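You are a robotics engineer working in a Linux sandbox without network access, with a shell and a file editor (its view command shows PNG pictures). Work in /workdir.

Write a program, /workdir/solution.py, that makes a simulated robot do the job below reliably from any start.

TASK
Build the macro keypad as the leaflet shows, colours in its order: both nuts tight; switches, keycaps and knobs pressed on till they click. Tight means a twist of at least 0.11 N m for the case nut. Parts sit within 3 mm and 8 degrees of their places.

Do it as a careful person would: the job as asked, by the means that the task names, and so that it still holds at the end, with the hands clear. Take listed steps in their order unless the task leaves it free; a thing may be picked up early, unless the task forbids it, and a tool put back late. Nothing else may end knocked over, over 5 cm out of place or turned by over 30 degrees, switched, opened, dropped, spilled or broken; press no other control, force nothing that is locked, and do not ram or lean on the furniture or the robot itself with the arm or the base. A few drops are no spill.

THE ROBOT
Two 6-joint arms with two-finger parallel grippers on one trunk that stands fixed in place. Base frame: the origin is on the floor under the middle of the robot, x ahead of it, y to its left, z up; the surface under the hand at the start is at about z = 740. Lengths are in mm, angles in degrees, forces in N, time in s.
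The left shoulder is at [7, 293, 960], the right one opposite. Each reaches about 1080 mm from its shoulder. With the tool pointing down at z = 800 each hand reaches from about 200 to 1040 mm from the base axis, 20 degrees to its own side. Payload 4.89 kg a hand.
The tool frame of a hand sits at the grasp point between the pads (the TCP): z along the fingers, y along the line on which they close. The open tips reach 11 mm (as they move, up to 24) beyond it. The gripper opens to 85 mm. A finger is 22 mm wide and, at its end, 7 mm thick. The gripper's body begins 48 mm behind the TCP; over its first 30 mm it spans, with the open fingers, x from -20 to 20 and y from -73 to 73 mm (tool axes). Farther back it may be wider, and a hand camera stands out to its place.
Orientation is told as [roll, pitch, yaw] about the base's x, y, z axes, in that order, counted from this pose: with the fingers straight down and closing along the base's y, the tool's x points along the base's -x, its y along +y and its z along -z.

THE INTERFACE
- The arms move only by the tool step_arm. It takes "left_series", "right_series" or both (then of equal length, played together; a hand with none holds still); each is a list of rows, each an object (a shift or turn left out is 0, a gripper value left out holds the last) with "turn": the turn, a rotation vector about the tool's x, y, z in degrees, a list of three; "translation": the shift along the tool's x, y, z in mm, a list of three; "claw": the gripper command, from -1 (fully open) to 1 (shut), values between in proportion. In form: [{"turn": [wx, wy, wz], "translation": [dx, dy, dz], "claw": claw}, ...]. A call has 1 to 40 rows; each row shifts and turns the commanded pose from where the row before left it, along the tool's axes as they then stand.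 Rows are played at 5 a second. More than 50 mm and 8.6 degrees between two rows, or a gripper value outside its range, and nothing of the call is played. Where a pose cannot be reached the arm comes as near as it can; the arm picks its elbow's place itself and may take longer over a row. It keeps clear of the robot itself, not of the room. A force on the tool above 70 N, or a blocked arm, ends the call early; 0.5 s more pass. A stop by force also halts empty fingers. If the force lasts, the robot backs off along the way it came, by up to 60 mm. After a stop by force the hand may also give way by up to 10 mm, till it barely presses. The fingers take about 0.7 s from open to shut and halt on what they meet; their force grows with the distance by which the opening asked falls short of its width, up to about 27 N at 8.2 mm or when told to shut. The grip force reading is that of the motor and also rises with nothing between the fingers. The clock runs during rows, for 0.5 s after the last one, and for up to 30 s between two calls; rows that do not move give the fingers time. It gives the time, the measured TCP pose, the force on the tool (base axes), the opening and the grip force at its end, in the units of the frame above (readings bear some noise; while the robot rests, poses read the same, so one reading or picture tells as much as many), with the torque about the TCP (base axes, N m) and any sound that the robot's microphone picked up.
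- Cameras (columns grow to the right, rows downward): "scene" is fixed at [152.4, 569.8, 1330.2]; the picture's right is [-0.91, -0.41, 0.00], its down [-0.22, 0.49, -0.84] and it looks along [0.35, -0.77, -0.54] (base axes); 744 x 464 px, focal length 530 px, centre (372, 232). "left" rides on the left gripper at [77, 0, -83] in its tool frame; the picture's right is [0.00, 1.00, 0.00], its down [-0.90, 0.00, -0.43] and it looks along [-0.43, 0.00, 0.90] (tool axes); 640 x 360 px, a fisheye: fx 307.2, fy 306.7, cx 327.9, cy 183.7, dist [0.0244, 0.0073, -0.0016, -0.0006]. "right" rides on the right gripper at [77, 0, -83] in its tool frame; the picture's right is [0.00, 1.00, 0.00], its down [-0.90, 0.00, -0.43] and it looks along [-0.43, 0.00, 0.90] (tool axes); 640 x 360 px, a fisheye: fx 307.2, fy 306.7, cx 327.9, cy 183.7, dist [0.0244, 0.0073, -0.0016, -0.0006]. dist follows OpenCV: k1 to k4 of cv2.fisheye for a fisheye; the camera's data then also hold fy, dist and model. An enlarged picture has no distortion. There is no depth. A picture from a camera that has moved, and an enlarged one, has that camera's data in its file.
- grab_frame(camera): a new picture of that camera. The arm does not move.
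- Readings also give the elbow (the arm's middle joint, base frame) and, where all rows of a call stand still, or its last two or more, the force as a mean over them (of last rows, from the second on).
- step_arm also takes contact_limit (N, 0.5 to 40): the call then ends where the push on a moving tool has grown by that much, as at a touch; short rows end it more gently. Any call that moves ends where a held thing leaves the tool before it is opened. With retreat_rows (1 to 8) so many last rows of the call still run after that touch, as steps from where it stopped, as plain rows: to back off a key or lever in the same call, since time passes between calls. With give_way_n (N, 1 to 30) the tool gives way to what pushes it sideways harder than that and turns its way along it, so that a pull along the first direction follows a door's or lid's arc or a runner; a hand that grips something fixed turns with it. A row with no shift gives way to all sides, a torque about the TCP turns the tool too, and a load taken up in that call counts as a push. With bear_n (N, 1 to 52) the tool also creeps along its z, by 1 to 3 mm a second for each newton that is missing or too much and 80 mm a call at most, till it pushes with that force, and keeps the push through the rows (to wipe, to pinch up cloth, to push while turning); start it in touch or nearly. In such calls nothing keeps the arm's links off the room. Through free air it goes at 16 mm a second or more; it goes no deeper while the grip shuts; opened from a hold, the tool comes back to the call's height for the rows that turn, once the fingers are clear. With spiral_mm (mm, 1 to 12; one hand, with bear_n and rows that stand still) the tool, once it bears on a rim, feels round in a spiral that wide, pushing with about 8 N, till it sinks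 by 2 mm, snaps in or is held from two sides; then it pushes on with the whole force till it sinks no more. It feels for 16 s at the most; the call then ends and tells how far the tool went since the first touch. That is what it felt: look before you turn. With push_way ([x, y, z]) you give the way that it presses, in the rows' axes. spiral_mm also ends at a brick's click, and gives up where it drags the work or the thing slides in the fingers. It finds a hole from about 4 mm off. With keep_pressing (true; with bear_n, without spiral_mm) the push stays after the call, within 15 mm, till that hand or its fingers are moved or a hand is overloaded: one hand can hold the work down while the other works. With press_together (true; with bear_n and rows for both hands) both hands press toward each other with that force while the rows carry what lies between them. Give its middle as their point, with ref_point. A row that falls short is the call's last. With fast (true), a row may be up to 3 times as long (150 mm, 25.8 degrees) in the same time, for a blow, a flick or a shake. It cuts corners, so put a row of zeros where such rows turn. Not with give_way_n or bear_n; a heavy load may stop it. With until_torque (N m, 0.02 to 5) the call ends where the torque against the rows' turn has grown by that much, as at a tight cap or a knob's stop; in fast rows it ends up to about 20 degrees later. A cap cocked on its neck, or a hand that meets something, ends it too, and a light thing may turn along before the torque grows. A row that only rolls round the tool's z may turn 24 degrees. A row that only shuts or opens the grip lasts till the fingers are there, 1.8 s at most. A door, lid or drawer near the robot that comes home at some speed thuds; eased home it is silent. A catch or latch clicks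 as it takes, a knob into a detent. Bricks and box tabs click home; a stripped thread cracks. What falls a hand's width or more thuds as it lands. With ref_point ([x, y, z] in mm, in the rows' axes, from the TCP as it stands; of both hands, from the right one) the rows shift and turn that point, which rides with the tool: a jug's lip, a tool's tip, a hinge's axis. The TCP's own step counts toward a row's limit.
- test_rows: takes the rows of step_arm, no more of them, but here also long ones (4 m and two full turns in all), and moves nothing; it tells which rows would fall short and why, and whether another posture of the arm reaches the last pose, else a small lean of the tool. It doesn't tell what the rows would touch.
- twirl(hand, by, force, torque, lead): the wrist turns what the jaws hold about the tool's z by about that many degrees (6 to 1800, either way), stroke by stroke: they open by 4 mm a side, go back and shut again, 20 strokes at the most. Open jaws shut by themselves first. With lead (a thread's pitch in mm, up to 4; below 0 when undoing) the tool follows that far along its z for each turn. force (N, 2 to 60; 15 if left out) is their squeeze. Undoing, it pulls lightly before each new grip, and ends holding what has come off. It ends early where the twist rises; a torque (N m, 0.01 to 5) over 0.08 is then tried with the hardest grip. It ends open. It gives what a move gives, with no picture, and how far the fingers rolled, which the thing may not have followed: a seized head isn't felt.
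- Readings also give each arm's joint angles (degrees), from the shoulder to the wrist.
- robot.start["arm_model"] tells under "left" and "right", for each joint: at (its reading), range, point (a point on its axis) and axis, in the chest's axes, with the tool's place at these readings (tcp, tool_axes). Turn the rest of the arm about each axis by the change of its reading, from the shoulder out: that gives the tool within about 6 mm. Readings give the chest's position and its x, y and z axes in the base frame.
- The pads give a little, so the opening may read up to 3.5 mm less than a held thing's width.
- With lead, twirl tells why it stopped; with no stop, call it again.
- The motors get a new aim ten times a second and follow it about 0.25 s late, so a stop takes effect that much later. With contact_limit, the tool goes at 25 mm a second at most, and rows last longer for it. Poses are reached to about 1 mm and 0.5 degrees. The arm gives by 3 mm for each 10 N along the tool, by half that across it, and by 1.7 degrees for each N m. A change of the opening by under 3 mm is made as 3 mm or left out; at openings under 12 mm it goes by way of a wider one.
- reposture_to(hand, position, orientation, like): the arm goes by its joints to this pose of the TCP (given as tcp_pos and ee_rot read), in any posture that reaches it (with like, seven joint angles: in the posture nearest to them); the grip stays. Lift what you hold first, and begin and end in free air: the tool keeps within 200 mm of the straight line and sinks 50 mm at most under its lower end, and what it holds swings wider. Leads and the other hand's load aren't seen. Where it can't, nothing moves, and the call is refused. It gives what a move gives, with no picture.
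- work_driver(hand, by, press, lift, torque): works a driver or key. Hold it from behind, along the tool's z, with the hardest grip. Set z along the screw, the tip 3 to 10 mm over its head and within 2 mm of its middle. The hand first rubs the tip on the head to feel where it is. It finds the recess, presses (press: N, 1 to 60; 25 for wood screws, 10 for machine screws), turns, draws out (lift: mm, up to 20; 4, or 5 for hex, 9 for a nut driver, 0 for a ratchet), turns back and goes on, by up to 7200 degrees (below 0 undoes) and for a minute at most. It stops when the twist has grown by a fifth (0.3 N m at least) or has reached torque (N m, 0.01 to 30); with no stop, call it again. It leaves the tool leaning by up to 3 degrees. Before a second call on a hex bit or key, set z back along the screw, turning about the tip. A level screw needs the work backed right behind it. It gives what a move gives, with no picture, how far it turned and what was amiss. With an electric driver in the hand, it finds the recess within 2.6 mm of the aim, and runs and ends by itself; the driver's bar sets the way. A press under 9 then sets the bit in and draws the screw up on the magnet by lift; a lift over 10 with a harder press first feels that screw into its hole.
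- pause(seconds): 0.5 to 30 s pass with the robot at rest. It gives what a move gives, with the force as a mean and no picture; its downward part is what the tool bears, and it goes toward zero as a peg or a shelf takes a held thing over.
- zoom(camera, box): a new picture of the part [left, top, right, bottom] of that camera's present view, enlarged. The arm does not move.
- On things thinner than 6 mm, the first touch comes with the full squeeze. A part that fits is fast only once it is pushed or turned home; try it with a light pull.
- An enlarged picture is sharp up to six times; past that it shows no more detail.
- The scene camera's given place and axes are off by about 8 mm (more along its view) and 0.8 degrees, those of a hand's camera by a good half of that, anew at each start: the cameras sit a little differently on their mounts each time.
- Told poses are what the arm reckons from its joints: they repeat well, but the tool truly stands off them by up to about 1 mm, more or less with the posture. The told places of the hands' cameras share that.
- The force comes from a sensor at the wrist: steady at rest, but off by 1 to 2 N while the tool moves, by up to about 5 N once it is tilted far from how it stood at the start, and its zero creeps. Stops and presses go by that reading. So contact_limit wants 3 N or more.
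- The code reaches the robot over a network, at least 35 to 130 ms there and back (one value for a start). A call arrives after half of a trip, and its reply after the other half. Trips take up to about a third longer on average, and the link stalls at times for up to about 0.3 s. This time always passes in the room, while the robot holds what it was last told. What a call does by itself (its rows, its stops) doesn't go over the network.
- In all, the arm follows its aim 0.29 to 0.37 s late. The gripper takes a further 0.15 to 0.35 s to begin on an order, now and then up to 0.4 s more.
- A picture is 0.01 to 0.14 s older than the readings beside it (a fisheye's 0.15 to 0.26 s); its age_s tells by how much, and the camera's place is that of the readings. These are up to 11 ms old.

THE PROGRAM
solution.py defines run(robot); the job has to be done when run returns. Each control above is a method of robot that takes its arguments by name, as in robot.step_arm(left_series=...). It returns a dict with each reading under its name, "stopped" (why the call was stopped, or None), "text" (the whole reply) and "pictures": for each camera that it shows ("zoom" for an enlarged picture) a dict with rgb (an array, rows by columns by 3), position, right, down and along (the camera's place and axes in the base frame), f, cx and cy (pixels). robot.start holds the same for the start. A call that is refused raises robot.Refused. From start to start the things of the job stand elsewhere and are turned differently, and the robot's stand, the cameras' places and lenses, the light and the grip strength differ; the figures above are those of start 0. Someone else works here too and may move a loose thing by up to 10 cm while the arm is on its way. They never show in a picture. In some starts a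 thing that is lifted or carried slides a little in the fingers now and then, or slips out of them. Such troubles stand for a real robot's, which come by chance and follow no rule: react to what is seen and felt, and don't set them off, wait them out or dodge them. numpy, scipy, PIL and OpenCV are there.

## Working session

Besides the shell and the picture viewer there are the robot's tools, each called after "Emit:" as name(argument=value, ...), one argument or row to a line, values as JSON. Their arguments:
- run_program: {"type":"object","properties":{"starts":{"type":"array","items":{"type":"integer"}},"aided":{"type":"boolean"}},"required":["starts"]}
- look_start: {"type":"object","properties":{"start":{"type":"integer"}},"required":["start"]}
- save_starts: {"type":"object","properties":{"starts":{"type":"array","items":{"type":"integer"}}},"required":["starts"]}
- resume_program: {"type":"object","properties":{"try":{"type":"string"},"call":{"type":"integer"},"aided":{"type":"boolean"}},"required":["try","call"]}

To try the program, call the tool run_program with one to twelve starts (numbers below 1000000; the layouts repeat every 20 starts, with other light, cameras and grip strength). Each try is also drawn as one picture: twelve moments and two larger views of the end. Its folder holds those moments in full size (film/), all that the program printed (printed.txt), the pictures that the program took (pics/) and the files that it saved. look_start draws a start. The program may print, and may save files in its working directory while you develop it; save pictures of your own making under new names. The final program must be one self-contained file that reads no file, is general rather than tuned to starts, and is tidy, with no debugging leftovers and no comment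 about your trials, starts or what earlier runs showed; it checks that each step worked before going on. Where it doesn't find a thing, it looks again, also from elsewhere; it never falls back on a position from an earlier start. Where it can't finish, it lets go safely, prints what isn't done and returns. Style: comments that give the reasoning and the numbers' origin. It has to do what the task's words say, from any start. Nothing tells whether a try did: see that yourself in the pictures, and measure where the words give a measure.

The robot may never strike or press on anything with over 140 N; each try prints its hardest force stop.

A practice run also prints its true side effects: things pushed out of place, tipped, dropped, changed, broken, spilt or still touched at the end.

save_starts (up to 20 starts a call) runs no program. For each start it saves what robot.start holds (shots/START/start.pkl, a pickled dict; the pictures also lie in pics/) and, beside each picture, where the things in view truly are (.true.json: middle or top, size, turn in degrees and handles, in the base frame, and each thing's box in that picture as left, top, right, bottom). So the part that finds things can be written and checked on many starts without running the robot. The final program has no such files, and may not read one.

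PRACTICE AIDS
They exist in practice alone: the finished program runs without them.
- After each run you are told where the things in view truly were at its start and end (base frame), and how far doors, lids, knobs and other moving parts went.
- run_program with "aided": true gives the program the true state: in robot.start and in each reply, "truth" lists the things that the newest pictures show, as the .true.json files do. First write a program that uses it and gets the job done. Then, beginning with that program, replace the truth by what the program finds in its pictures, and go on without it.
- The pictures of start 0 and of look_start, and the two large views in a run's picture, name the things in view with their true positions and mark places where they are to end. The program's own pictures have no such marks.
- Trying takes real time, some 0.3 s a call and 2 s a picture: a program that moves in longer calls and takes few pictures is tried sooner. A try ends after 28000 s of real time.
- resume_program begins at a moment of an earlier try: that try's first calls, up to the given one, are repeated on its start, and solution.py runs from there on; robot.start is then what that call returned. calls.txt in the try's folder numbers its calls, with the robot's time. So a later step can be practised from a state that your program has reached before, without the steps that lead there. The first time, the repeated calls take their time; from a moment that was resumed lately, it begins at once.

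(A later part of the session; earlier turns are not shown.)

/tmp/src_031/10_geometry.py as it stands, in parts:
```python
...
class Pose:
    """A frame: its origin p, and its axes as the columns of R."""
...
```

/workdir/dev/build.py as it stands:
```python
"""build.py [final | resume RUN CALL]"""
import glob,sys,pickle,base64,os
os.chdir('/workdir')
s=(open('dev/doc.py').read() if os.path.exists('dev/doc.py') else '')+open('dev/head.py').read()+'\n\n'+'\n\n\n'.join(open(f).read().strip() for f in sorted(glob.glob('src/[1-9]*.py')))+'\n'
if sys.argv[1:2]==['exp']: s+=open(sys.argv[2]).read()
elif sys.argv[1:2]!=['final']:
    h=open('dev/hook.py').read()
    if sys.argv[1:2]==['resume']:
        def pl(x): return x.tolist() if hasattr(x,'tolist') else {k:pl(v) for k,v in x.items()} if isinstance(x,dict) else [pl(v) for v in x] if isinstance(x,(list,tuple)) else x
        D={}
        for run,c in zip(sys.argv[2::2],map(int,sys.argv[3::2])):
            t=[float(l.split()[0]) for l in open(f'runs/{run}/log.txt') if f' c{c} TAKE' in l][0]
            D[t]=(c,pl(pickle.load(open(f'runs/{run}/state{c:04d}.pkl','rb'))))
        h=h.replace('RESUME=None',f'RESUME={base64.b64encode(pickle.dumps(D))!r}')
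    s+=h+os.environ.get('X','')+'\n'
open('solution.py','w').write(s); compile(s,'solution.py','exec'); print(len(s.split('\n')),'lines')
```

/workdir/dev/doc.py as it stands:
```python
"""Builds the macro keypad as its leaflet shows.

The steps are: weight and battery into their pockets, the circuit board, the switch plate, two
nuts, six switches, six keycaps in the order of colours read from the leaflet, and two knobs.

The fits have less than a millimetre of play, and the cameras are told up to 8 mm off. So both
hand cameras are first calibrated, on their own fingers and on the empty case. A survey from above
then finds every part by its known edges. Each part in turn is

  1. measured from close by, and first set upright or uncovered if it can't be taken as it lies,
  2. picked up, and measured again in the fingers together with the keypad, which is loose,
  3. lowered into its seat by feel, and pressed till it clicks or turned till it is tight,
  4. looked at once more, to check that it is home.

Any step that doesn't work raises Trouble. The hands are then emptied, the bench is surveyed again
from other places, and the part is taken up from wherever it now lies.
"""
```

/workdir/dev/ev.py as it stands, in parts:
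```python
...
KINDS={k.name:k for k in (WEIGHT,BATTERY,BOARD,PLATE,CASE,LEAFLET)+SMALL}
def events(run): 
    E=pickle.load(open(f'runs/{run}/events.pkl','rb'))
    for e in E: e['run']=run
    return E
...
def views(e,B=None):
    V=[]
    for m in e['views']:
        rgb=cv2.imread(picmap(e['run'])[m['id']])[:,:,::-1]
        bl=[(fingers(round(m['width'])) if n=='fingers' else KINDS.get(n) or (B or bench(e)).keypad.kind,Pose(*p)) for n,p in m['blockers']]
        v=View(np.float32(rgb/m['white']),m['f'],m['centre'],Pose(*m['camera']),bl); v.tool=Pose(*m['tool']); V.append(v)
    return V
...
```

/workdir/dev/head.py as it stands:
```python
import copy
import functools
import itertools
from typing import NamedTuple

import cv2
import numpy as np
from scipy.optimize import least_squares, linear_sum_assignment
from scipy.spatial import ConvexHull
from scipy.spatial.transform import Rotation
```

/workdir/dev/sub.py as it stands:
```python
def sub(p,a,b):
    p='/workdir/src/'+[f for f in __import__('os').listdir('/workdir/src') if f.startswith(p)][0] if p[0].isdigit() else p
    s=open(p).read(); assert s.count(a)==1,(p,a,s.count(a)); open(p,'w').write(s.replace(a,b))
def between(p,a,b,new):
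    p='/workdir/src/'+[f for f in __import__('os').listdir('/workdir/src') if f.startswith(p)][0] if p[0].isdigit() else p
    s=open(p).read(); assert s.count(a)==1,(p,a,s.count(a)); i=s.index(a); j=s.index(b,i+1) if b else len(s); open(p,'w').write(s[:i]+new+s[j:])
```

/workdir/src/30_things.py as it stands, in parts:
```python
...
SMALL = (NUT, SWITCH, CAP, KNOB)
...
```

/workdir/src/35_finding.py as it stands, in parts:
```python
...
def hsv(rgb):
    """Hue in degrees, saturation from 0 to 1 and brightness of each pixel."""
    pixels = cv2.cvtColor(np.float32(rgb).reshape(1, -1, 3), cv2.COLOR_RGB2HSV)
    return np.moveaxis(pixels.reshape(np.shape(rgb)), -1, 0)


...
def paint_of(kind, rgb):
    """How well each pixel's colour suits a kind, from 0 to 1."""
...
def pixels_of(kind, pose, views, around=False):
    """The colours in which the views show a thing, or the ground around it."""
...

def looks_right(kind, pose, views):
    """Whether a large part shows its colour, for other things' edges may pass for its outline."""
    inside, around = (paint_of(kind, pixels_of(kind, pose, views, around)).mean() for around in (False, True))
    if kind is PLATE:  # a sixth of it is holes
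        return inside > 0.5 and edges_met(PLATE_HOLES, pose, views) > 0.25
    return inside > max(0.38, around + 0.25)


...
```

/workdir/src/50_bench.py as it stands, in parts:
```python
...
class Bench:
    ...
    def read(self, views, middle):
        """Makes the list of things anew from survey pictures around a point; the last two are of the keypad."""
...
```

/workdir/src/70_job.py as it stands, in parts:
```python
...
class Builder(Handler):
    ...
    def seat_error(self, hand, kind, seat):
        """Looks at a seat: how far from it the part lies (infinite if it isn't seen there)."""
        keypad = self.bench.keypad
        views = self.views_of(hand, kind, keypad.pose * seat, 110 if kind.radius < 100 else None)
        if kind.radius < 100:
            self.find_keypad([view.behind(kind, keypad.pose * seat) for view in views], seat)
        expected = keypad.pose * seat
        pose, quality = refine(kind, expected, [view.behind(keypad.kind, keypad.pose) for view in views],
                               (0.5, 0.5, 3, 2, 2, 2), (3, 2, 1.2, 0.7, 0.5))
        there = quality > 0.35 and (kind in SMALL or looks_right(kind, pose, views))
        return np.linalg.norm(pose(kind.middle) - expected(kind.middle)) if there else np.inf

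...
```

View /workdir/runs/042_start49/film.png

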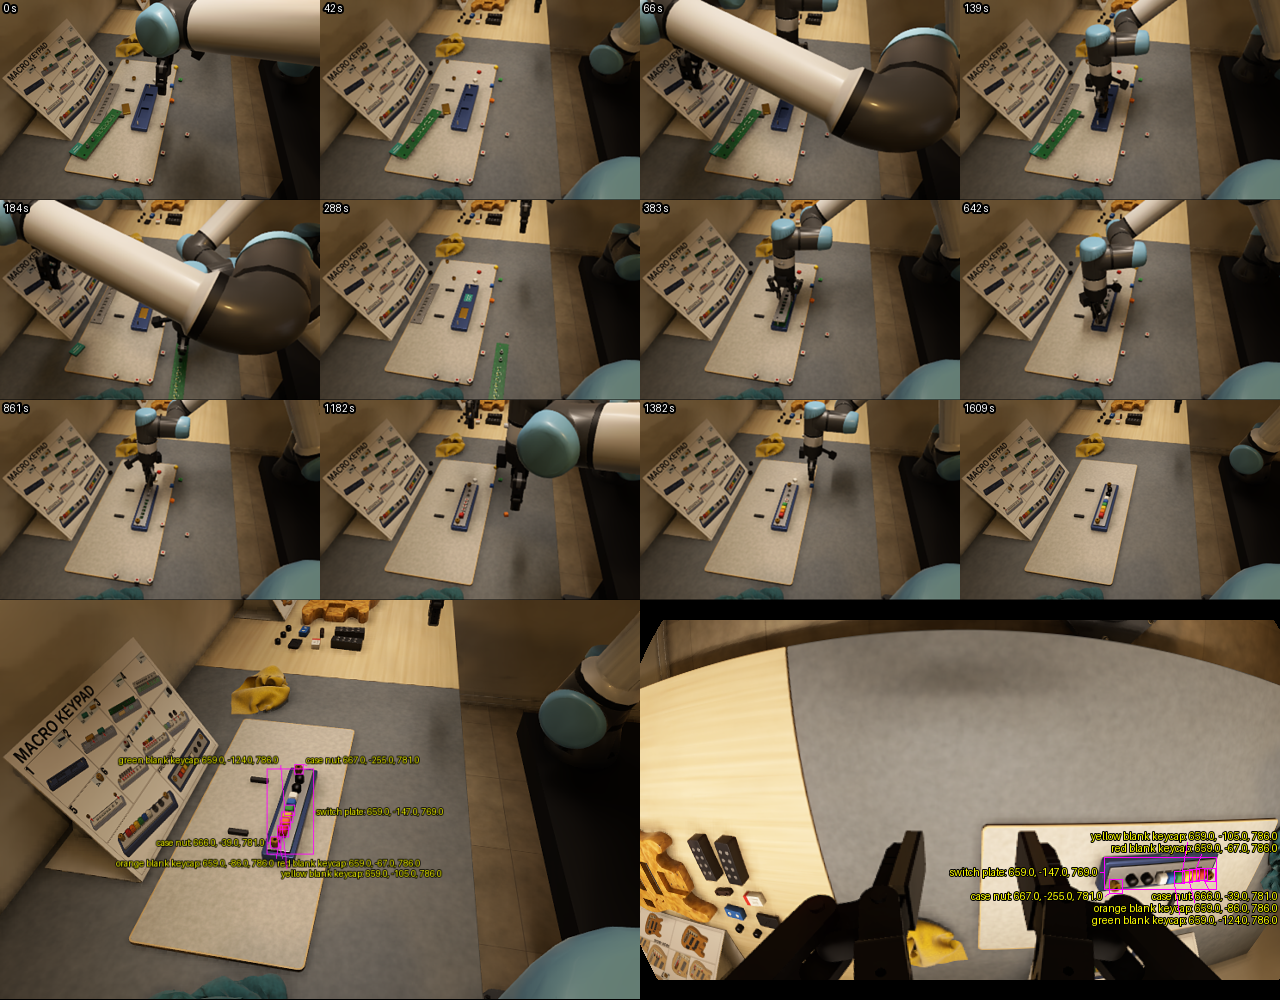

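```bash
cd /workdir && export OMP_NUM_THREADS=1 OPENBLAS_NUM_THREADS=1 && grep -B4 -A12 "TROUBLE" runs/042_start40/log.txt | cut -c1-150; python dev/ev.py 400 042_49:143,145,172 042_40:214; cat dev/ev.py; cat /tmp/t9.py
```

```text
   525 c208    seat_error nut q0.85 d [ 0.01 -0.33 -0.69] rot [-0.24  0.29  0.18]
   528 c210    keypad q0.69 d [-0.77 -0.26] [556.5 -96.8 748.2] y0.4 t0.0
   528 c210 TAKE nut
   533 c214    fit nut [ 666.9 -277.5  748.2] y2.6 t0.0 s1.05 d [ 1.14  1.46 -0.  ] 1.0s
   533 c214 TROUBLE the nut isn't where it was
   557 c238 survey [557.5 -97.7 748.2] y0.2 t0.0 {'nut': 1, 'kno': 2, 'gre': 1, 'yel': 1, 'red': 1, 'swi': 6, 'blu': 1, 'ora': 1, 'whi': 1}
   557 c238 TAKE nut
   592 c242    fit nut [ 683.8 -224.9  748.2] y5.0 t0.0 s1.73 d [ 1.26  1.22 -0.  ] 1.0s
   592 c242   pick nut right [ 683.8 -224.9  780.6] y5.0 t0.0 w 17.8 gap 4 risk 3.0
   598 c244    feel left -0.0 F [-0.2 -1.  -0.3] off [0.18 0.07] 
   601 c246    picked w 17.6
   603 c248    keypad q0.72 d [-0.26  1.03] [556.7 -96.7 748.2] y0.6 t0.0
   603 c249    check_hold nut q0.82 d [-0.15 -0.    0.  ] rot [0.23 0.34 0.01]
   603 c249    check_hold nut q0.83 d [-0.74  0.01  0.84] rot [0.21 0.62 0.01]
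   606 c250    feel left 0.0 F [-0.3 -0.8 -0.8] off [-0.32  0.29]  at [   7.89 -108.38   37.2 ] r 15
   608 c251    feel left 1.4 F [-0.5 -1.  -0.3] off [-0.29  0.19] stop at [   7.87 -108.23   30.9 ] r 15
   672 c252    ! twirl None 1060.0
exec(open('/workdir/dev/lib.py').read())
KINDS={k.name:k for k in (WEIGHT,BATTERY,BOARD,PLATE,CASE,LEAFLET)+SMALL}
def events(run): 
    E=pickle.load(open(f'runs/{run}/events.pkl','rb'))
    for e in E: e['run']=run
    return E
def thing(t): return Thing(KINDS[t[0]],Pose(*t[2]),t[1])
def bench(e):
    B=Bench(); B.keypad.pose=Pose(*e['keypad']); B.built=[thing(t) for t in e['built']]; B.things=[thing(t) for t in e['things']]
    bb,B.built=B.built,[]
    if bb: B.built=bb[:-1]; B.add_built(bb[-1],bb[-1].pose)
    if e['mat']: B.mat=Pose(*e['mat']); B.leaflet=Pose(*e['leaflet'])
    return B
@functools.lru_cache(None)
def picmap(run):
    ids=[int(l.split()[0]) for l in open(f'runs/{run}/calls.txt') if l.split()[-1]=='zoom']
    fs=sorted(glob.glob(f'runs/{run}/pics/*_zoom.png'),key=lambda f:int(f.split('/')[-1].split('_')[0]))
    return dict(zip(ids[::-1],fs[::-1]))
def views(e,B=None):
    V=[]
    for m in e['views']:
        rgb=cv2.imread(picmap(e['run'])[m['id']])[:,:,::-1]
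        bl=[(fingers(round(m['width'])) if n=='fingers' else KINDS.get(n) or (B or bench(e)).keypad.kind,Pose(*p)) for n,p in m['blockers']]
        v=View(np.float32(rgb/m['white']),m['f'],m['centre'],Pose(*m['camera']),bl); v.tool=Pose(*m['tool']); V.append(v)
    return V
def shape_of(e): return KINDS.get(e['kind']) or bench(e).face
def overlay(v,sh,pose,size=400,text='',start=None):
    im=u8(v.rgb,.7); k=size/640; im=cv2.resize(im,(size,size),interpolation=cv2.INTER_AREA)
    for p,col in ((start,(255,0,255)),(pose,(0,255,255))):
        if p is None: continue
        P=sh.edges(p,v)[0]
        for u in (v.project(P[v.shows(P)])+.5)*k-.5: cv2.circle(im,tuple(np.round(u).astype(int)),0,col,-1)
    return label(im,text)
def show(E,size=400,cols=4,start=False):
    T=[]
    for e in E:
        for v in views(e): T.append(overlay(v,shape_of(e),Pose(*e['result']),size,f"{e['run'][4:]} c{e['views'][0]['id']} {e['tag']} {e['quality']:.2f}",Pose(*e['start']) if start and 'start' in e else None))
    grid(T,cols)
if __name__=='__main__' and sys.argv[0].endswith('ev.py'):
    E=[]
    for a in sys.argv[2:]:
        run,ids=a.split(':'); run=run.replace('_','_start') if 'start' not in run else run; lo=[list(map(int,x.split('-'))) for x in ids.split(',')]
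        E+=[e for e in events(run) if 'result' in e and any(r[0]<=e['views'][-1]['id']<=r[-1] for r in lo)]
    sz=int(sys.argv[1]); show(E,sz,max(1,1600//sz))
import sys,os; A=sys.argv[1:]; sys.argv=['x']; exec(open('dev/ev.py').read())
np.set_printoptions(precision=1,suppress=True,linewidth=200)
_so=Bench.share_out
def so(s,G):
    _so(s,G); used={id(t) for t in s.things}
    for g in G:
        if g:
            k,(sc,t)=max(g.items(),key=lambda kv:kv[1][0]); u=[(n,round(v[0],2)) for n,v in g.items() if id(v[1]) in used]
            if sc>.7 and (not u or u[0][1]<1.3): print('    ',k,round(sc,2),t.middle,round(t.pose.tilt),u)
Bench.share_out=so
for a in A:
    r,c=a.split(':'); run=r.replace('_','_start')
    for e in events(run):
        if e['tag']=='survey' and str(e['views'][-1]['id']) in c.split(','):
            print(r,e['views'][-1]['id']); B=bench(e); V=views(e)
            W={'038_21':dict(left=(-.03,-.26,.01),right=(-.07,.54,-.1)),'038_25':dict(left=(-.03,-.28,.08),right=(.01,.35,.02))}.get(r) if os.environ.get('FIX') else None
            if W:
                for v,m in zip(V,e['views']): v.camera=v.tool*Pose(R=turn(W[m['side']]))*v.tool.inverse()*v.camera
            B.read(V,e['middle']); print('   missing',B.missing)
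```

View /tmp/m.png

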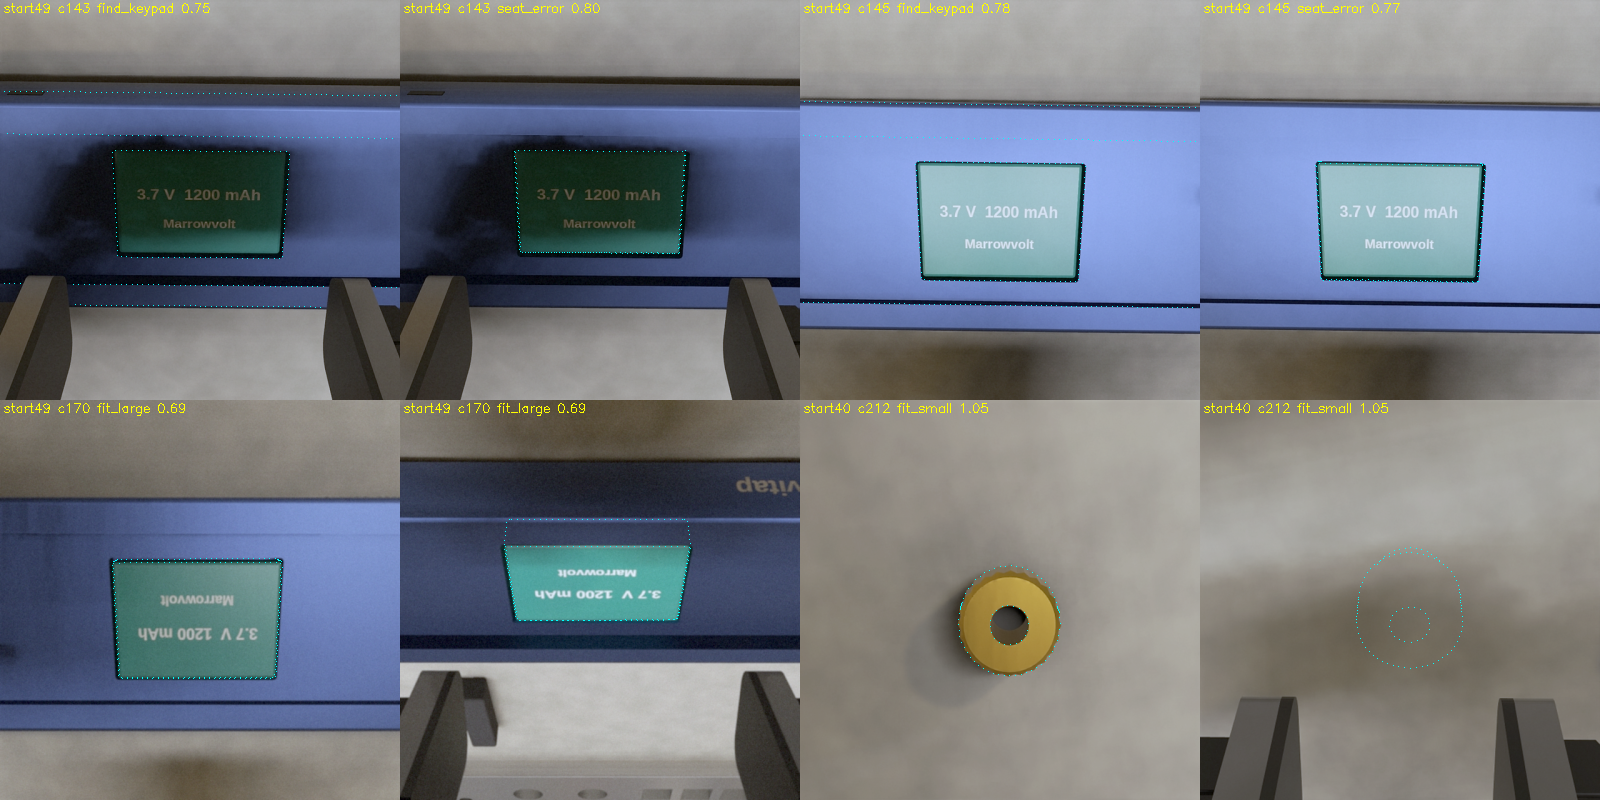

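```bash
cd /workdir && export OMP_NUM_THREADS=1 OPENBLAS_NUM_THREADS=1 && cat > /tmp/a1.py <<'E'
import sys,os,glob; sys.argv=['x']; exec(open('dev/ev.py').read())
np.set_printoptions(precision=2,suppress=True,linewidth=200)
for run in sorted(glob.glob('runs/04[12]_*')+glob.glob('runs/03[58]_*')):
    run=run.split('/')[1]; out=[]
    try: E=events(run)
    except Exception as x: continue
    for e in E:
        if e['tag']=='seat_error' and e['kind'] in('battery','weight','board','plate'):
            V=views(e); k=KINDS[e['kind']]; p=Pose(*e['result'])
            for v in V: v.blockers=[b for b in v.blockers if getattr(b[0],'name','')not in('keypad','case')]
            px=pixels_of(k,p,V); h,s,v=np.median(hsv(px),axis=1)
            out.append(f"{e['kind'][:3]} h{h:.0f} s{s:.2f} v{v:.0f} in{paint_of(k,px).mean():.2f} ar{paint_of(k,pixels_of(k,p,V,True)).mean():.2f}")
    print(run[4:],' | '.join(out))
E
python /tmp/a1.py
```

```text
start36 wei h36 s0.91 v46 in0.79 ar0.00 | bat h152 s0.65 v29 in0.59 ar0.00 | boa h130 s0.55 v75 in0.78 ar0.00 | pla h216 s0.08 v147 in0.95 ar0.19
start54 wei h32 s0.93 v39 in0.70 ar0.00 | bat h147 s0.62 v28 in0.46 ar0.00 | boa h131 s0.56 v65 in0.78 ar0.00 | pla h222 s0.13 v94 in0.95 ar0.25
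start55 wei h35 s0.91 v42 in0.77 ar0.00 | bat h149 s0.62 v39 in0.53 ar0.00 | boa h117 s0.50 v46 in0.46 ar0.00 | pla h223 s0.13 v112 in0.95 ar0.22
start57 wei h35 s0.91 v42 in0.79 ar0.00 | bat h152 s0.62 v42 in0.56 ar0.00 | boa h134 s0.56 v75 in0.83 ar0.00 | pla h223 s0.12 v138 in0.91 ar0.20
start59 wei h35 s0.91 v41 in0.78 ar0.00 | bat h145 s0.61 v38 in0.44 ar0.00 | boa h126 s0.63 v34 in0.67 ar0.00 | pla h41 s0.12 v48 in0.95 ar0.36
start63 wei h35 s0.91 v41 in0.76 ar0.00 | bat h149 s0.62 v36 in0.49 ar0.00 | boa h125 s0.60 v46 in0.67 ar0.00 | pla h223 s0.07 v139 in0.93 ar0.20
start71 wei h35 s0.91 v44 in0.76 ar0.00 | bat h146 s0.61 v38 in0.47 ar0.00 | boa h128 s0.57 v51 in0.71 ar0.00 | pla h225 s0.09 v149 in0.92 ar0.17
start20 wei h34 s0.91 v39 in0.74 ar0.00 | bat h150 s0.69 v24 in0.53 ar0.00 | boa h124 s0.64 v32 in0.62 ar0.00 | pla h221 s0.16 v61 in0.96 ar0.25
start21 wei h35 s0.88 v46 in0.75 ar0.00 | bat h150 s0.61 v39 in0.50 ar0.00 | boa h119 s0.48 v47 in0.47 ar0.00
start22 wei h36 s0.92 v41 in0.79 ar0.00 | bat h156 s0.71 v24 in0.67 ar0.00 | boa h126 s0.65 v33 in0.68 ar0.00 | pla h224 s0.13 v52 in0.94 ar0.23
start25 wei h36 s0.89 v36 in0.79 ar0.00 | bat h150 s0.68 v32 in0.56 ar0.00 | boa h130 s0.58 v47 in0.75 ar0.00 | pla h225 s0.14 v151 in0.95 ar0.20
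start27 wei h34 s0.89 v29 in0.70 ar0.00 | bat h149 s0.65 v29 in0.50 ar0.02 | boa h127 s0.64 v33 in0.68 ar0.00 | pla h224 s0.12 v95 in0.94 ar0.28
start32 wei h37 s0.90 v45 in0.81 ar0.00 | bat h148 s0.67 v30 in0.52 ar0.00 | boa h130 s0.59 v57 in0.76 ar0.00 | pla h117 s0.06 v108 in0.95 ar0.20
start74 wei h35 s0.91 v45 in0.77 ar0.00 | bat h153 s0.58 v42 in0.56 ar0.00 | boa h132 s0.54 v80 in0.82 ar0.00 | pla h223 s0.13 v88 in0.96 ar0.24
start21 wei h35 s0.89 v45 in0.74 ar0.00 | bat h151 s0.62 v39 in0.53 ar0.00 | boa h120 s0.47 v50 in0.48 ar0.00 | pla h220 s0.14 v123 in0.95 ar0.22
start33 wei h34 s0.90 v47 in0.75 ar0.00 | bat h151 s0.63 v42 in0.56 ar0.00 | boa h131 s0.60 v47 in0.75 ar0.00 | pla h223 s0.14 v136 in0.94 ar0.19
start38 wei h36 s0.92 v56 in0.79 ar0.00 | bat h151 s0.58 v43 in0.57 ar0.00 | boa h117 s0.44 v61 in0.45 ar0.00 | pla h226 s0.07 v170 in0.94 ar0.17
start40 wei h36 s0.92 v45 in0.81 ar0.00 | bat h155 s0.65 v33 in0.65 ar0.00 | boa h124 s0.61 v42 in0.65 ar0.00 | pla h223 s0.15 v83 in0.97 ar0.22
start41 wei h37 s0.87 v42 in0.77 ar0.00 | bat h149 s0.68 v27 in0.51 ar0.01 | boa h115 s0.51 v36 in0.42 ar0.00 | pla h222 s0.15 v107 in0.94 ar0.26 | pla h221 s0.18 v56 in0.97 ar0.30
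start46 wei h34 s0.93 v62 in0.72 ar0.00 | bat h150 s0.59 v54 in0.53 ar0.00 | boa h126 s0.59 v51 in0.64 ar0.00 | pla h221 s0.14 v113 in0.95 ar0.21
start48 wei h36 s0.90 v38 in0.79 ar0.00 | bat h154 s0.68 v32 in0.62 ar0.00 | boa h126 s0.64 v32 in0.67 ar0.00 | pla h225 s0.11 v113 in0.95 ar0.24
start49 wei h35 s0.90 v50 in0.77 ar0.00 | bat h143 s0.65 v21 in0.38 ar0.00 | bat h192 s0.30 v179 in0.27 ar0.00 | bat h176 s0.61 v130 in0.56 ar0.00 | boa h132 s0.54 v82 in0.80 ar0.00 | pla h216 s0.09 v159 in0.95 ar0.20
```

```bash
cd /workdir && export OMP_NUM_THREADS=1 OPENBLAS_NUM_THREADS=1 && grep -B5 -A5 -E "left the fingers|closed to 0" runs/042_start49/log.txt | cut -c1-170; python - <<'E'
exec(open('dev/sub.py').read())
sub('35','def looks_right(kind, pose, views):','def looks_right(kind, pose, views, least=0.38):')
sub('35','return inside > max(0.38, around + 0.25)','return inside > max(least, around + 0.25)')
sub('70','''        there = quality > 0.35 and (kind in SMALL or looks_right(kind, pose, views))
''','''        # An empty pocket has the part's outline, but nothing of its colour, which the hand's shadow dulls.
        there = quality > 0.35 and (kind in SMALL or looks_right(kind, pose, views, least=0.25))
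''')
E
cat dev/stat.py | head -30
```

```text
   394 c219 TAKE nut
   398 c223    fit nut [ 753.1 -317.9  748.2] y3.1 t0.0 s1.65 d [ 0.19 -0.1  -0.  ] 0.9s
   398 c223   pick nut right [ 753.1 -317.9  780.6] y3.1 t0.0 w 17.8 gap 4 risk 3.0
   404 c225    feel left 0.2 F [ 0.5  0.4 -0.2] off [ 0.22 -0.67] 
   407 c227    ! step_arm stopped in row 5 (right hand): the held thing left the tool; the commanded pose is now the measured one 
   408 c228 TROUBLE the nut left the fingers
   431 c252 survey [ 658.5 -147.2  748.2] y-0.0 t0.0 {'nut': 2, 'kno': 2, 'red': 1, 'whi': 1, 'blu': 1, 'yel': 1, 'swi': 6, 'ora': 1, 'gre': 1}
   431 c252 TAKE nut
   465 c256    fit nut [ 753.8 -321.2  748.2] y2.3 t0.0 s1.73 d [ 0.1  -0.18 -0.  ] 1.0s
   465 c256   pick nut right [ 753.8 -321.2  780.6] y-12.7 t0.0 w 17.8 gap 4 risk 3.0
   471 c258    feel left 0.6 F [0.  0.4 0. ] off [-0.4   0.68] 
--
   647 c272 TAKE nut
   652 c276    fit nut [ 821.  -446.9  748.2] y-2.9 t0.0 s1.70 d [-0.6  -0.16 -0.  ] 0.9s
   652 c276   pick nut right [ 821.  -446.9  780.6] y-17.9 t0.0 w 17.8 gap 4 risk 3.0
   657 c278    feel left -0.3 F [0.4 0.7 0.7] off [ 0.09 -0.52] 
   659 c280    ! step_arm stopped in row 5 (right hand): the held thing left the tool; the commanded pose is now the measured one 
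   660 c281 TROUBLE the nut left the fingers
   684 c305 survey [ 658.  -146.8  748.2] y0.0 t0.0 {'nut': 1, 'kno': 2, 'whi': 1, 'red': 1, 'blu': 1, 'yel': 1, 'swi': 6, 'ora': 1, 'gre': 1}
   684 c305 TAKE nut
   719 c309    fit nut [ 821.  -447.   748.2] y-2.1 t0.0 s1.61 d [-0.3  -0.49 -0.  ] 1.0s
   719 c309   pick nut right [ 821.  -447.   780.6] y-17.1 t0.0 w 17.8 gap 4 risk 3.0
   724 c311    feel left 0.1 F [0.1 0.7 0. ] off [ 0.66 -0.38] 
--
  1148 c465    keypad q0.59 d [-0.54  0.11] [ 658.5 -146.9  748.2] y0.1 t0.0
  1148 c465 TAKE orange cap
  1152 c469    fit cap [ 561.2 -206.2  744.5] y179.5 t28.0 s1.48 d [-2.1  -0.16  3.63] 1.7s
  1152 c469   pick orange cap right [ 551.2 -206.   768.4] y-0.6 t21.0 w 18.0 gap 4 risk 3.7
  1162 c471    feel left 0.7 F [-0.2  0.6 -0.8] off [ 0.35 -0.21] 
  1163 c472 TROUBLE the fingers closed to 0 mm at the orange cap
  1190 c497 survey [ 658.4 -146.9  748.2] y0.0 t0.0 {'kno': 2, 'blu': 1, 'whi': 1, 'yel': 1, 'ora': 1, 'gre': 1}
  1190 c497 TAKE orange cap
  1224 c501    fit cap [ 493.4 -139.3  740.2] y16.7 t0.0 s1.71 d [-0.15 -0.11 -0.  ] 1.5s
  1224 c501   pick orange cap right [ 495.8 -138.6  766.1] y16.7 t0.0 w 18 gap 4 risk 3.0
  1230 c503    feel left 0.1 F [0.  0.2 0.1] off [ 0.52 -0.19] 
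import sys,glob,re,collections,numpy as np
np.set_printoptions(suppress=True,precision=1,linewidth=200)
ST=dict(weight=7.6,battery=7.6,board=.3,plate=2.4,nut=4.5,switch=.1,cap=.6,knob=-.5)
R=collections.defaultdict(list); num=r'-?\d+\.?\d*(?:e-?\d+)?'
for f in sorted(sum([glob.glob(f'/workdir/runs/{r}_start*/log.txt') for r in sys.argv[1:]],[])):
    cur=None
    for l in open(f):
        if 'check_hold' in l:
            w=l.split(); v=[float(x) for x in re.findall(num,l.split(' q')[1])]; cur=dict(id=f.split('/')[-2].replace('start','')+w[1],q=v[0],d=v[1:4],r=v[4:7],h=[],p=[],se=[]); k=w[3]; R[k].append(cur)
        elif 'TAKE' in l or 'pick ' in l: cur=None
        elif cur and 'feel left' in l and not cur['se']: cur['h'].append(round(float(l.split()[4])+ST[k],1))
        elif cur and 'press' in l: cur['p'].append((int(l.split()[3]),float(l.split()[5])))
        elif cur and 'seat_error' in l: v=[float(x) for x in re.findall(num,l.split(' q')[1])]; cur['se'].append(v[:4])
for k,L in R.items():
    H=np.array([c['h'][-1] for c in L if c['h']]); D=np.array([c['d']+c['r'] for c in L]); S=np.array([c['se'][-1] for c in L if c['se']])
    print(k,len(L),'h',np.percentile(H,[0,50,100]),'d',D.mean(0),'sd',D.std(0),'seat q%.2f'%S[:,0].min(),'dz',np.percentile(S[:,3],[0,50,100]))
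    for c in L:
        if len(c['h'])!=1 or (np.abs(D.mean(0)-(c['d']+c['r']))>[.8,.8,.8,3,3,3]).any() or len(c['p'])>1 or (k!='knob' and len(c['se'])>1): print('    ',c['id'],c['q'],np.array(c['d']+c['r']),c['h'][:6],c['p'],len(c['se']))
```

```bash
cd /workdir && export OMP_NUM_THREADS=1 OPENBLAS_NUM_THREADS=1 && python dev/build.py
```

```text
2293 lines
```

Emit:
run_program(
  starts=[42,44,47,50,52,56,91],
)

```text
start 42: the program ran to its end; ended at 1350 s after 568 calls; force stops 0; side effects: none; picture: runs/043_start42/film.png
truly, at the start (base frame, mm): brass weight middle [655.0, 101.0, 753.0], turned 74.0 degrees; battery pack middle [678.0, 197.0, 753.0], turned 86.0 degrees; circuit board middle [631.0, -110.0, 769.0], turned -88.0 degrees; switch plate middle [729.0, -97.0, 752.0], turned -90.0 degrees; case nut middle [634.0, -270.0, 756.0], turned 33.0 degrees; case nut middle [826.0, -380.0, 748.0], turned 176.0 degrees; keypad switch middle [383.0, -9.0, 749.0], turned 138.0 degrees; keypad switch middle [552.0, 222.0, 757.0], turned -93.0 degrees; keypad switch middle [475.0, 118.0, 757.0], turned 109.0 degrees; keypad switch middle [510.0, 89.0, 757.0], turned 100.0 degrees; keypad switch middle [428.0, 68.0, 749.0], turned -120.0 degrees; keypad switch middle [379.0, 155.0, 749.0], turned 135.0 degrees; red blank keycap middle [477.0, -179.0, 754.0], turned 79.0 degrees; orange blank keycap middle [482.0, -265.0, 754.0], turned -55.0 degrees; yellow blank keycap middle [495.0, -223.0, 754.0], turned -58.0 degrees; green blank keycap middle [461.0, -383.0, 750.0], turned 91.0 degrees
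truly, at the end (base frame, mm): brass weight middle [559.0, -52.0, 758.0], turned 89.0 degrees; battery pack middle [558.0, -141.0, 758.0], turned -90.0 degrees; circuit board middle [558.0, -96.0, 774.0], turned -90.0 degrees; switch plate middle [559.0, -96.0, 769.0], turned -90.0 degrees; case nut middle [567.0, 11.0, 781.0], turned 27.0 degrees; case nut middle [566.0, -205.0, 781.0], turned -149.0 degrees; keypad switch middle [559.0, -54.0, 774.0], turned 0.0 degrees; keypad switch middle [559.0, -93.0, 774.0], turned 179.0 degrees; keypad switch middle [559.0, -35.0, 774.0], turned 0.0 degrees; keypad switch middle [559.0, -16.0, 774.0], turned 180.0 degrees; keypad switch middle [559.0, -73.0, 774.0], turned 89.0 degrees; keypad switch middle [559.0, -112.0, 774.0], turned 90.0 degrees; red blank keycap middle [559.0, -16.0, 786.0], turned 0.0 degrees; orange blank keycap middle [559.0, -35.0, 786.0], turned 179.0 degrees; yellow blank keycap middle [559.0, -54.0, 786.0], turned 179.0 degrees; green blank keycap middle [559.0, -73.0, 786.0], turned -1.0 degrees
switch, attempt 1: the switch isn't where it was
built 20 sim 1350.2

start 44: the program ran to its end; ended at 1345 s after 571 calls; force stops 0; side effects: none; picture: runs/043_start44/film.png
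truly, at the start (base frame, mm): brass weight middle [655.0, 229.0, 753.0], turned 68.0 degrees; battery pack middle [782.0, 349.0, 753.0], turned 61.0 degrees; circuit board middle [753.0, 71.0, 766.0], turned -82.0 degrees; switch plate middle [779.0, 53.0, 752.0], turned -90.0 degrees; case nut middle [691.0, -8.0, 756.0], turned 24.0 degrees; case nut middle [770.0, -303.0, 749.0], turned -4.0 degrees; keypad switch middle [616.0, 285.0, 757.0], turned -122.0 degrees; keypad switch middle [496.0, 199.0, 748.0], turned -4.0 degrees; keypad switch middle [384.0, 154.0, 749.0], turned -134.0 degrees; keypad switch middle [470.0, 217.0, 749.0], turned -142.0 degrees; keypad switch middle [524.0, 221.0, 757.0], turned 18.0 degrees; keypad switch middle [581.0, 331.0, 757.0], turned 165.0 degrees; red blank keycap middle [441.0, -221.0, 746.0], turned -23.0 degrees; orange blank keycap middle [614.0, -101.0, 754.0], turned 176.0 degrees; yellow blank keycap middle [602.0, -203.0, 754.0], turned 148.0 degrees; green blank keycap middle [510.0, -148.0, 750.0], turned 11.0 degrees
truly, at the end (base frame, mm): brass weight middle [608.0, 98.0, 758.0], turned 90.0 degrees; battery pack middle [609.0, 8.0, 758.0], turned -90.0 degrees; circuit board middle [608.0, 54.0, 774.0], turned -90.0 degrees; switch plate middle [608.0, 53.0, 769.0], turned -90.0 degrees; case nut middle [616.0, 161.0, 781.0], turned 4.0 degrees; case nut middle [617.0, -55.0, 781.0], turned -147.0 degrees; keypad switch middle [608.0, 76.0, 774.0], turned 180.0 degrees; keypad switch middle [608.0, 38.0, 774.0], turned 180.0 degrees; keypad switch middle [608.0, 133.0, 774.0], turned -90.0 degrees; keypad switch middle [608.0, 57.0, 774.0], turned -180.0 degrees; keypad switch middle [608.0,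 95.0, 774.0], turned -90.0 degrees; keypad switch middle [608.0, 114.0, 774.0], turned 89.0 degrees; red blank keycap middle [608.0, 133.0, 786.0], turned 0.0 degrees; orange blank keycap middle [608.0, 114.0, 786.0], turned 0.0 degrees; yellow blank keycap middle [608.0, 95.0, 786.0], turned 90.0 degrees; green blank keycap middle [608.0, 76.0, 786.0], turned -90.0 degrees
blue cap, attempt 1: the fingers closed to 0 mm at the blue cap
built 20 sim 1345.1

start 47: the program ran to its end; ended at 1251 s after 539 calls; force stops 0; side effects: none; picture: runs/043_start47/film.png
truly, at the start (base frame, mm): brass weight middle [769.0, 61.0, 753.0], turned 109.0 degrees; battery pack middle [692.0, 350.0, 753.0], turned -25.0 degrees; circuit board middle [798.0, 85.0, 768.0], turned -92.0 degrees; switch plate middle [829.0, 53.0, 752.0], turned -90.0 degrees; case nut middle [723.0, -170.0, 756.0], turned 178.0 degrees; case nut middle [926.0, -207.0, 748.0], turned 152.0 degrees; keypad switch middle [529.0, 178.0, 749.0], turned 143.0 degrees; keypad switch middle [604.0, 373.0, 757.0], turned 106.0 degrees; keypad switch middle [666.0, 207.0, 757.0], turned -48.0 degrees; keypad switch middle [551.0, 219.0, 748.0], turned -92.0 degrees; keypad switch middle [578.0, 175.0, 757.0], turned -46.0 degrees; keypad switch middle [446.0, 278.0, 749.0], turned -32.0 degrees; red blank keycap middle [663.0, -221.0, 754.0], turned 20.0 degrees; orange blank keycap middle [578.0, -36.0, 754.0], turned -112.0 degrees; yellow blank keycap middle [671.0, -257.0, 754.0], turned -17.0 degrees; green blank keycap middle [592.0, -132.0, 754.0], turned -40.0 degrees
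truly, at the end (base frame, mm): brass weight middle [659.0, 99.0, 758.0], turned 90.0 degrees; battery pack middle [658.0, 9.0, 758.0], turned -90.0 degrees; circuit board middle [659.0, 53.0, 774.0], turned -90.0 degrees; switch plate middle [659.0, 53.0, 769.0], turned -90.0 degrees; case nut middle [667.0, 162.0, 781.0], turned 176.0 degrees; case nut middle [666.0, -54.0, 781.0], turned 107.0 degrees; keypad switch middle [659.0, 76.0, 774.0], turned 90.0 degrees; keypad switch middle [659.0, 57.0, 774.0], turned 0.0 degrees; keypad switch middle [659.0, 115.0, 774.0], turned -180.0 degrees; keypad switch middle [659.0, 38.0, 774.0], turned 179.0 degrees; keypad switch middle [659.0, 95.0, 774.0], turned -91.0 degrees; keypad switch middle [660.0, 134.0, 774.0], turned -90.0 degrees; red blank keycap middle [660.0, 134.0, 786.0], turned 0.0 degrees; orange blank keycap middle [659.0, 115.0, 786.0], turned 180.0 degrees; yellow blank keycap middle [659.0, 95.0, 786.0], turned -90.0 degrees; green blank keycap middle [659.0, 76.0, 786.0], turned -91.0 degrees
built 20 sim 1250.6

start 50: the program ran to its end; ended at 1442 s after 627 calls; force stops 0; side effects: none; picture: runs/043_start50/film.png
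truly, at the start (base frame, mm): brass weight middle [748.0, 228.0, 753.0], turned -85.0 degrees; battery pack middle [834.0, 327.0, 753.0], turned -31.0 degrees; circuit board middle [793.0, 54.0, 768.0], turned -72.0 degrees; switch plate middle [836.0, 86.0, 752.0], turned 97.0 degrees; case nut middle [781.0, -138.0, 756.0], turned 87.0 degrees; case nut middle [765.0, -235.0, 756.0], turned 143.0 degrees; keypad switch middle [599.0, 91.0, 757.0], turned -41.0 degrees; keypad switch middle [495.0, 324.0, 749.0], turned -51.0 degrees; keypad switch middle [599.0, 205.0, 757.0], turned 53.0 degrees; keypad switch middle [540.0, 185.0, 749.0], turned 125.0 degrees; keypad switch middle [646.0, 206.0, 757.0], turned -81.0 degrees; keypad switch middle [667.0, 169.0, 757.0], turned 89.0 degrees; red blank keycap middle [553.0, -178.0, 746.0], turned 78.0 degrees; orange blank keycap middle [668.0, -266.0, 754.0], turned 164.0 degrees; yellow blank keycap middle [555.0, -218.0, 746.0], turned 44.0 degrees; green blank keycap middle [477.0, -197.0, 746.0], turned 114.0 degrees
truly, at the end (base frame, mm): brass weight middle [660.0, 48.0, 758.0], turned -90.0 degrees; battery pack middle [659.0, -41.0, 758.0], turned -91.0 degrees; circuit board middle [659.0, 4.0, 774.0], turned -90.0 degrees; switch plate middle [660.0, 4.0, 769.0], turned -90.0 degrees; case nut middle [667.0, -104.0, 781.0], turned 6.0 degrees; case nut middle [668.0, 112.0, 781.0], turned 115.0 degrees; keypad switch middle [660.0, 84.0, 774.0], turned -1.0 degrees; keypad switch middle [660.0, 65.0, 774.0], turned -90.0 degrees; keypad switch middle [660.0, 8.0, 774.0], turned -91.0 degrees; keypad switch middle [659.0, -11.0, 774.0], turned 89.0 degrees; keypad switch middle [660.0, 27.0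, 774.0], turned 180.0 degrees; keypad switch middle [660.0, 46.0, 774.0], turned 0.0 degrees; red blank keycap middle [660.0, 84.0, 786.0], turned 179.0 degrees; orange blank keycap middle [660.0, 65.0, 786.0], turned 89.0 degrees; yellow blank keycap middle [660.0, 46.0, 786.0], turned 179.0 degrees; green blank keycap middle [660.0, 27.0, 786.0], turned -1.0 degrees
switch, attempt 1: the switch isn't where it was
red cap, attempt 1: the red cap left the fingers
yellow cap, attempt 1: the yellow cap left the fingers
built 20 sim 1441.7

start 52: the program ran to its end; ended at 1441 s after 592 calls; force stops 0; side effects: none; picture: runs/043_start52/film.png
truly, at the start (base frame, mm): brass weight middle [804.0, 152.0, 753.0], turned -49.0 degrees; battery pack middle [785.0, 239.0, 753.0], turned 142.0 degrees; circuit board middle [841.0, 3.0, 768.0], turned -89.0 degrees; switch plate middle [879.0, -47.0, 752.0], turned -90.0 degrees; case nut middle [760.0, -230.0, 756.0], turned -100.0 degrees; case nut middle [967.0, -325.0, 748.0], turned 143.0 degrees; keypad switch middle [644.0, 50.0, 757.0], turned 44.0 degrees; keypad switch middle [480.0, 133.0, 749.0], turned 61.0 degrees; keypad switch middle [638.0, 129.0, 757.0], turned -31.0 degrees; keypad switch middle [629.0, 207.0, 757.0], turned -4.0 degrees; keypad switch middle [603.0, 241.0, 748.0], turned 1.0 degrees; keypad switch middle [542.0, 86.0, 749.0], turned 49.0 degrees; red blank keycap middle [647.0, -323.0, 754.0], turned -156.0 degrees; orange blank keycap middle [711.0, -232.0, 754.0], turned 32.0 degrees; yellow blank keycap middle [514.0, -374.0, 746.0], turned -85.0 degrees; green blank keycap middle [707.0, -334.0, 754.0], turned 112.0 degrees
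truly, at the end (base frame, mm): brass weight middle [708.0, -1.0, 758.0], turned 90.0 degrees; battery pack middle [708.0, -91.0, 758.0], turned -89.0 degrees; circuit board middle [708.0, -46.0, 774.0], turned -90.0 degrees; switch plate middle [708.0, -46.0, 769.0], turned -90.0 degrees; case nut middle [716.0, 62.0, 781.0], turned -106.0 degrees; case nut middle [716.0, -154.0, 781.0], turned 134.0 degrees; keypad switch middle [708.0, 34.0, 774.0], turned 90.0 degrees; keypad switch middle [708.0, -23.0, 774.0], turned -90.0 degrees; keypad switch middle [708.0, 15.0, 774.0], turned 180.0 degrees; keypad switch middle [708.0, -42.0, 774.0], turned -90.0 degrees; keypad switch middle [708.0, -61.0, 774.0], turned -90.0 degrees; keypad switch middle [708.0, -4.0, 774.0], turned -90.0 degrees; red blank keycap middle [708.0, 34.0, 786.0], turned -90.0 degrees; orange blank keycap middle [708.0, 15.0, 786.0], turned -90.0 degrees; yellow blank keycap middle [708.0, -4.0, 786.0], turned 180.0 degrees; green blank keycap middle [708.0, -23.0, 786.0], turned 0.0 degrees
switch, attempt 1: the switch isn't where it was
built 20 sim 1441.4

start 56: the program ran to its end; ended at 1433 s after 620 calls; force stops 0; side effects: none; picture: runs/043_start56/film.png
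truly, at the start (base frame, mm): brass weight middle [795.0, 21.0, 753.0], turned 179.0 degrees; battery pack middle [806.0, 160.0, 753.0], turned 71.0 degrees; circuit board middle [801.0, 65.0, 769.0], turned -90.0 degrees; switch plate middle [879.0, -147.0, 752.0], turned -90.0 degrees; case nut middle [929.0, -292.0, 749.0], turned -91.0 degrees; case nut middle [885.0, -412.0, 756.0], turned -114.0 degrees; keypad switch middle [630.0, 109.0, 757.0], turned 49.0 degrees; keypad switch middle [548.0, -65.0, 749.0], turned 141.0 degrees; keypad switch middle [516.0, -14.0, 749.0], turned 28.0 degrees; keypad switch middle [639.0, -54.0, 757.0], turned -52.0 degrees; keypad switch middle [478.0, 22.0, 749.0], turned -172.0 degrees; keypad switch middle [589.0, 186.0, 749.0], turned -166.0 degrees; red blank keycap middle [597.0, -363.0, 746.0], turned -115.0 degrees; orange blank keycap middle [737.0, -382.0, 754.0], turned -27.0 degrees; yellow blank keycap middle [589.0, -417.0, 746.0], turned 84.0 degrees; green blank keycap middle [660.0, -445.0, 754.0], turned 155.0 degrees
truly, at the end (base frame, mm): brass weight middle [709.0, -100.0, 758.0], turned -91.0 degrees; circuit board middle [709.0, -145.0, 774.0], turned -90.0 degrees; switch plate middle [709.0, -145.0, 769.0], turned -90.0 degrees; case nut middle [717.0, -253.0, 781.0], turned 167.0 degrees; case nut middle [717.0, -37.0, 781.0], turned -120.0 degrees; keypad switch middle [709.0, -122.0, 774.0], turned -90.0 degrees; keypad switch middle [709.0, -102.0, 774.0], turned 0.0 degrees; keypad switch middle [709.0, -83.0, 774.0], turned -90.0 degrees; keypad switch middle [709.0, -64.0, 774.0], turned 0.0 degrees; keypad switch middle [709.0, -141.0, 774.0], turned 90.0 degrees; keypad switch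 middle [709.0, -160.0, 774.0], turned 90.0 degrees; red blank keycap middle [709.0, -64.0, 786.0], turned 0.0 degrees; orange blank keycap middle [709.0, -83.0, 786.0], turned -90.0 degrees; yellow blank keycap middle [709.0, -102.0, 786.0], turned 0.0 degrees; green blank keycap middle [709.0, -122.0, 786.0], turned 90.0 degrees; blue blank keycap middle [709.0, -141.0, 786.0], turned 90.0 degrees
knob, attempt 1: the fingers closed to 0 mm at the knob
built 20 sim 1433.0

start 91: the program ran to its end; ended at 1231 s after 516 calls; force stops 0; side effects: none; picture: runs/043_start91/film.png
truly, at the start (base frame, mm): brass weight middle [804.0, 191.0, 753.0], turned -9.0 degrees; battery pack middle [784.0, 320.0, 753.0], turned 180.0 degrees; circuit board middle [848.0, 192.0, 767.0], turned -96.0 degrees; switch plate middle [879.0, 3.0, 752.0], turned -90.0 degrees; case nut middle [822.0, -158.0, 756.0], turned -80.0 degrees; case nut middle [771.0, -319.0, 756.0], turned -101.0 degrees; keypad switch middle [622.0, 119.0, 757.0], turned -98.0 degrees; keypad switch middle [635.0, 300.0, 757.0], turned 137.0 degrees; keypad switch middle [694.0, 199.0, 757.0], turned 28.0 degrees; keypad switch middle [535.0, 114.0, 749.0], turned 51.0 degrees; keypad switch middle [565.0, 180.0, 749.0], turned -75.0 degrees; keypad switch middle [690.0, 251.0, 757.0], turned 29.0 degrees; red blank keycap middle [465.0, -89.0, 746.0], turned 18.0 degrees; orange blank keycap middle [658.0, -239.0, 754.0], turned -93.0 degrees; yellow blank keycap middle [585.0, -203.0, 746.0], turned -169.0 degrees; green blank keycap middle [641.0, -188.0, 754.0], turned 89.0 degrees
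truly, at the end (base frame, mm): brass weight middle [709.0, 49.0, 758.0], turned -89.0 degrees; battery pack middle [709.0, -42.0, 758.0], turned -90.0 degrees; circuit board middle [708.0, 4.0, 774.0], turned -90.0 degrees; switch plate middle [709.0, 4.0, 769.0], turned -90.0 degrees; case nut middle [716.0, -104.0, 781.0], turned -90.0 degrees; case nut middle [717.0, 112.0, 781.0], turned -115.0 degrees; keypad switch middle [709.0, 84.0, 774.0], turned -1.0 degrees; keypad switch middle [709.0, 46.0, 774.0], turned 90.0 degrees; keypad switch middle [709.0, 27.0, 774.0], turned -90.0 degrees; keypad switch middle [709.0, 65.0, 774.0], turned -91.0 degrees; keypad switch middle [709.0, 8.0, 774.0], turned 180.0 degrees; keypad switch middle [709.0, -11.0, 774.0], turned -90.0 degrees; red blank keycap middle [709.0, 84.0, 786.0], turned 0.0 degrees; orange blank keycap middle [709.0, 65.0, 786.0], turned 179.0 degrees; yellow blank keycap middle [709.0, 46.0, 786.0], turned 90.0 degrees; green blank keycap middle [709.0, 27.0, 786.0], turned 0.0 degrees
built 20 sim 1230.7
```

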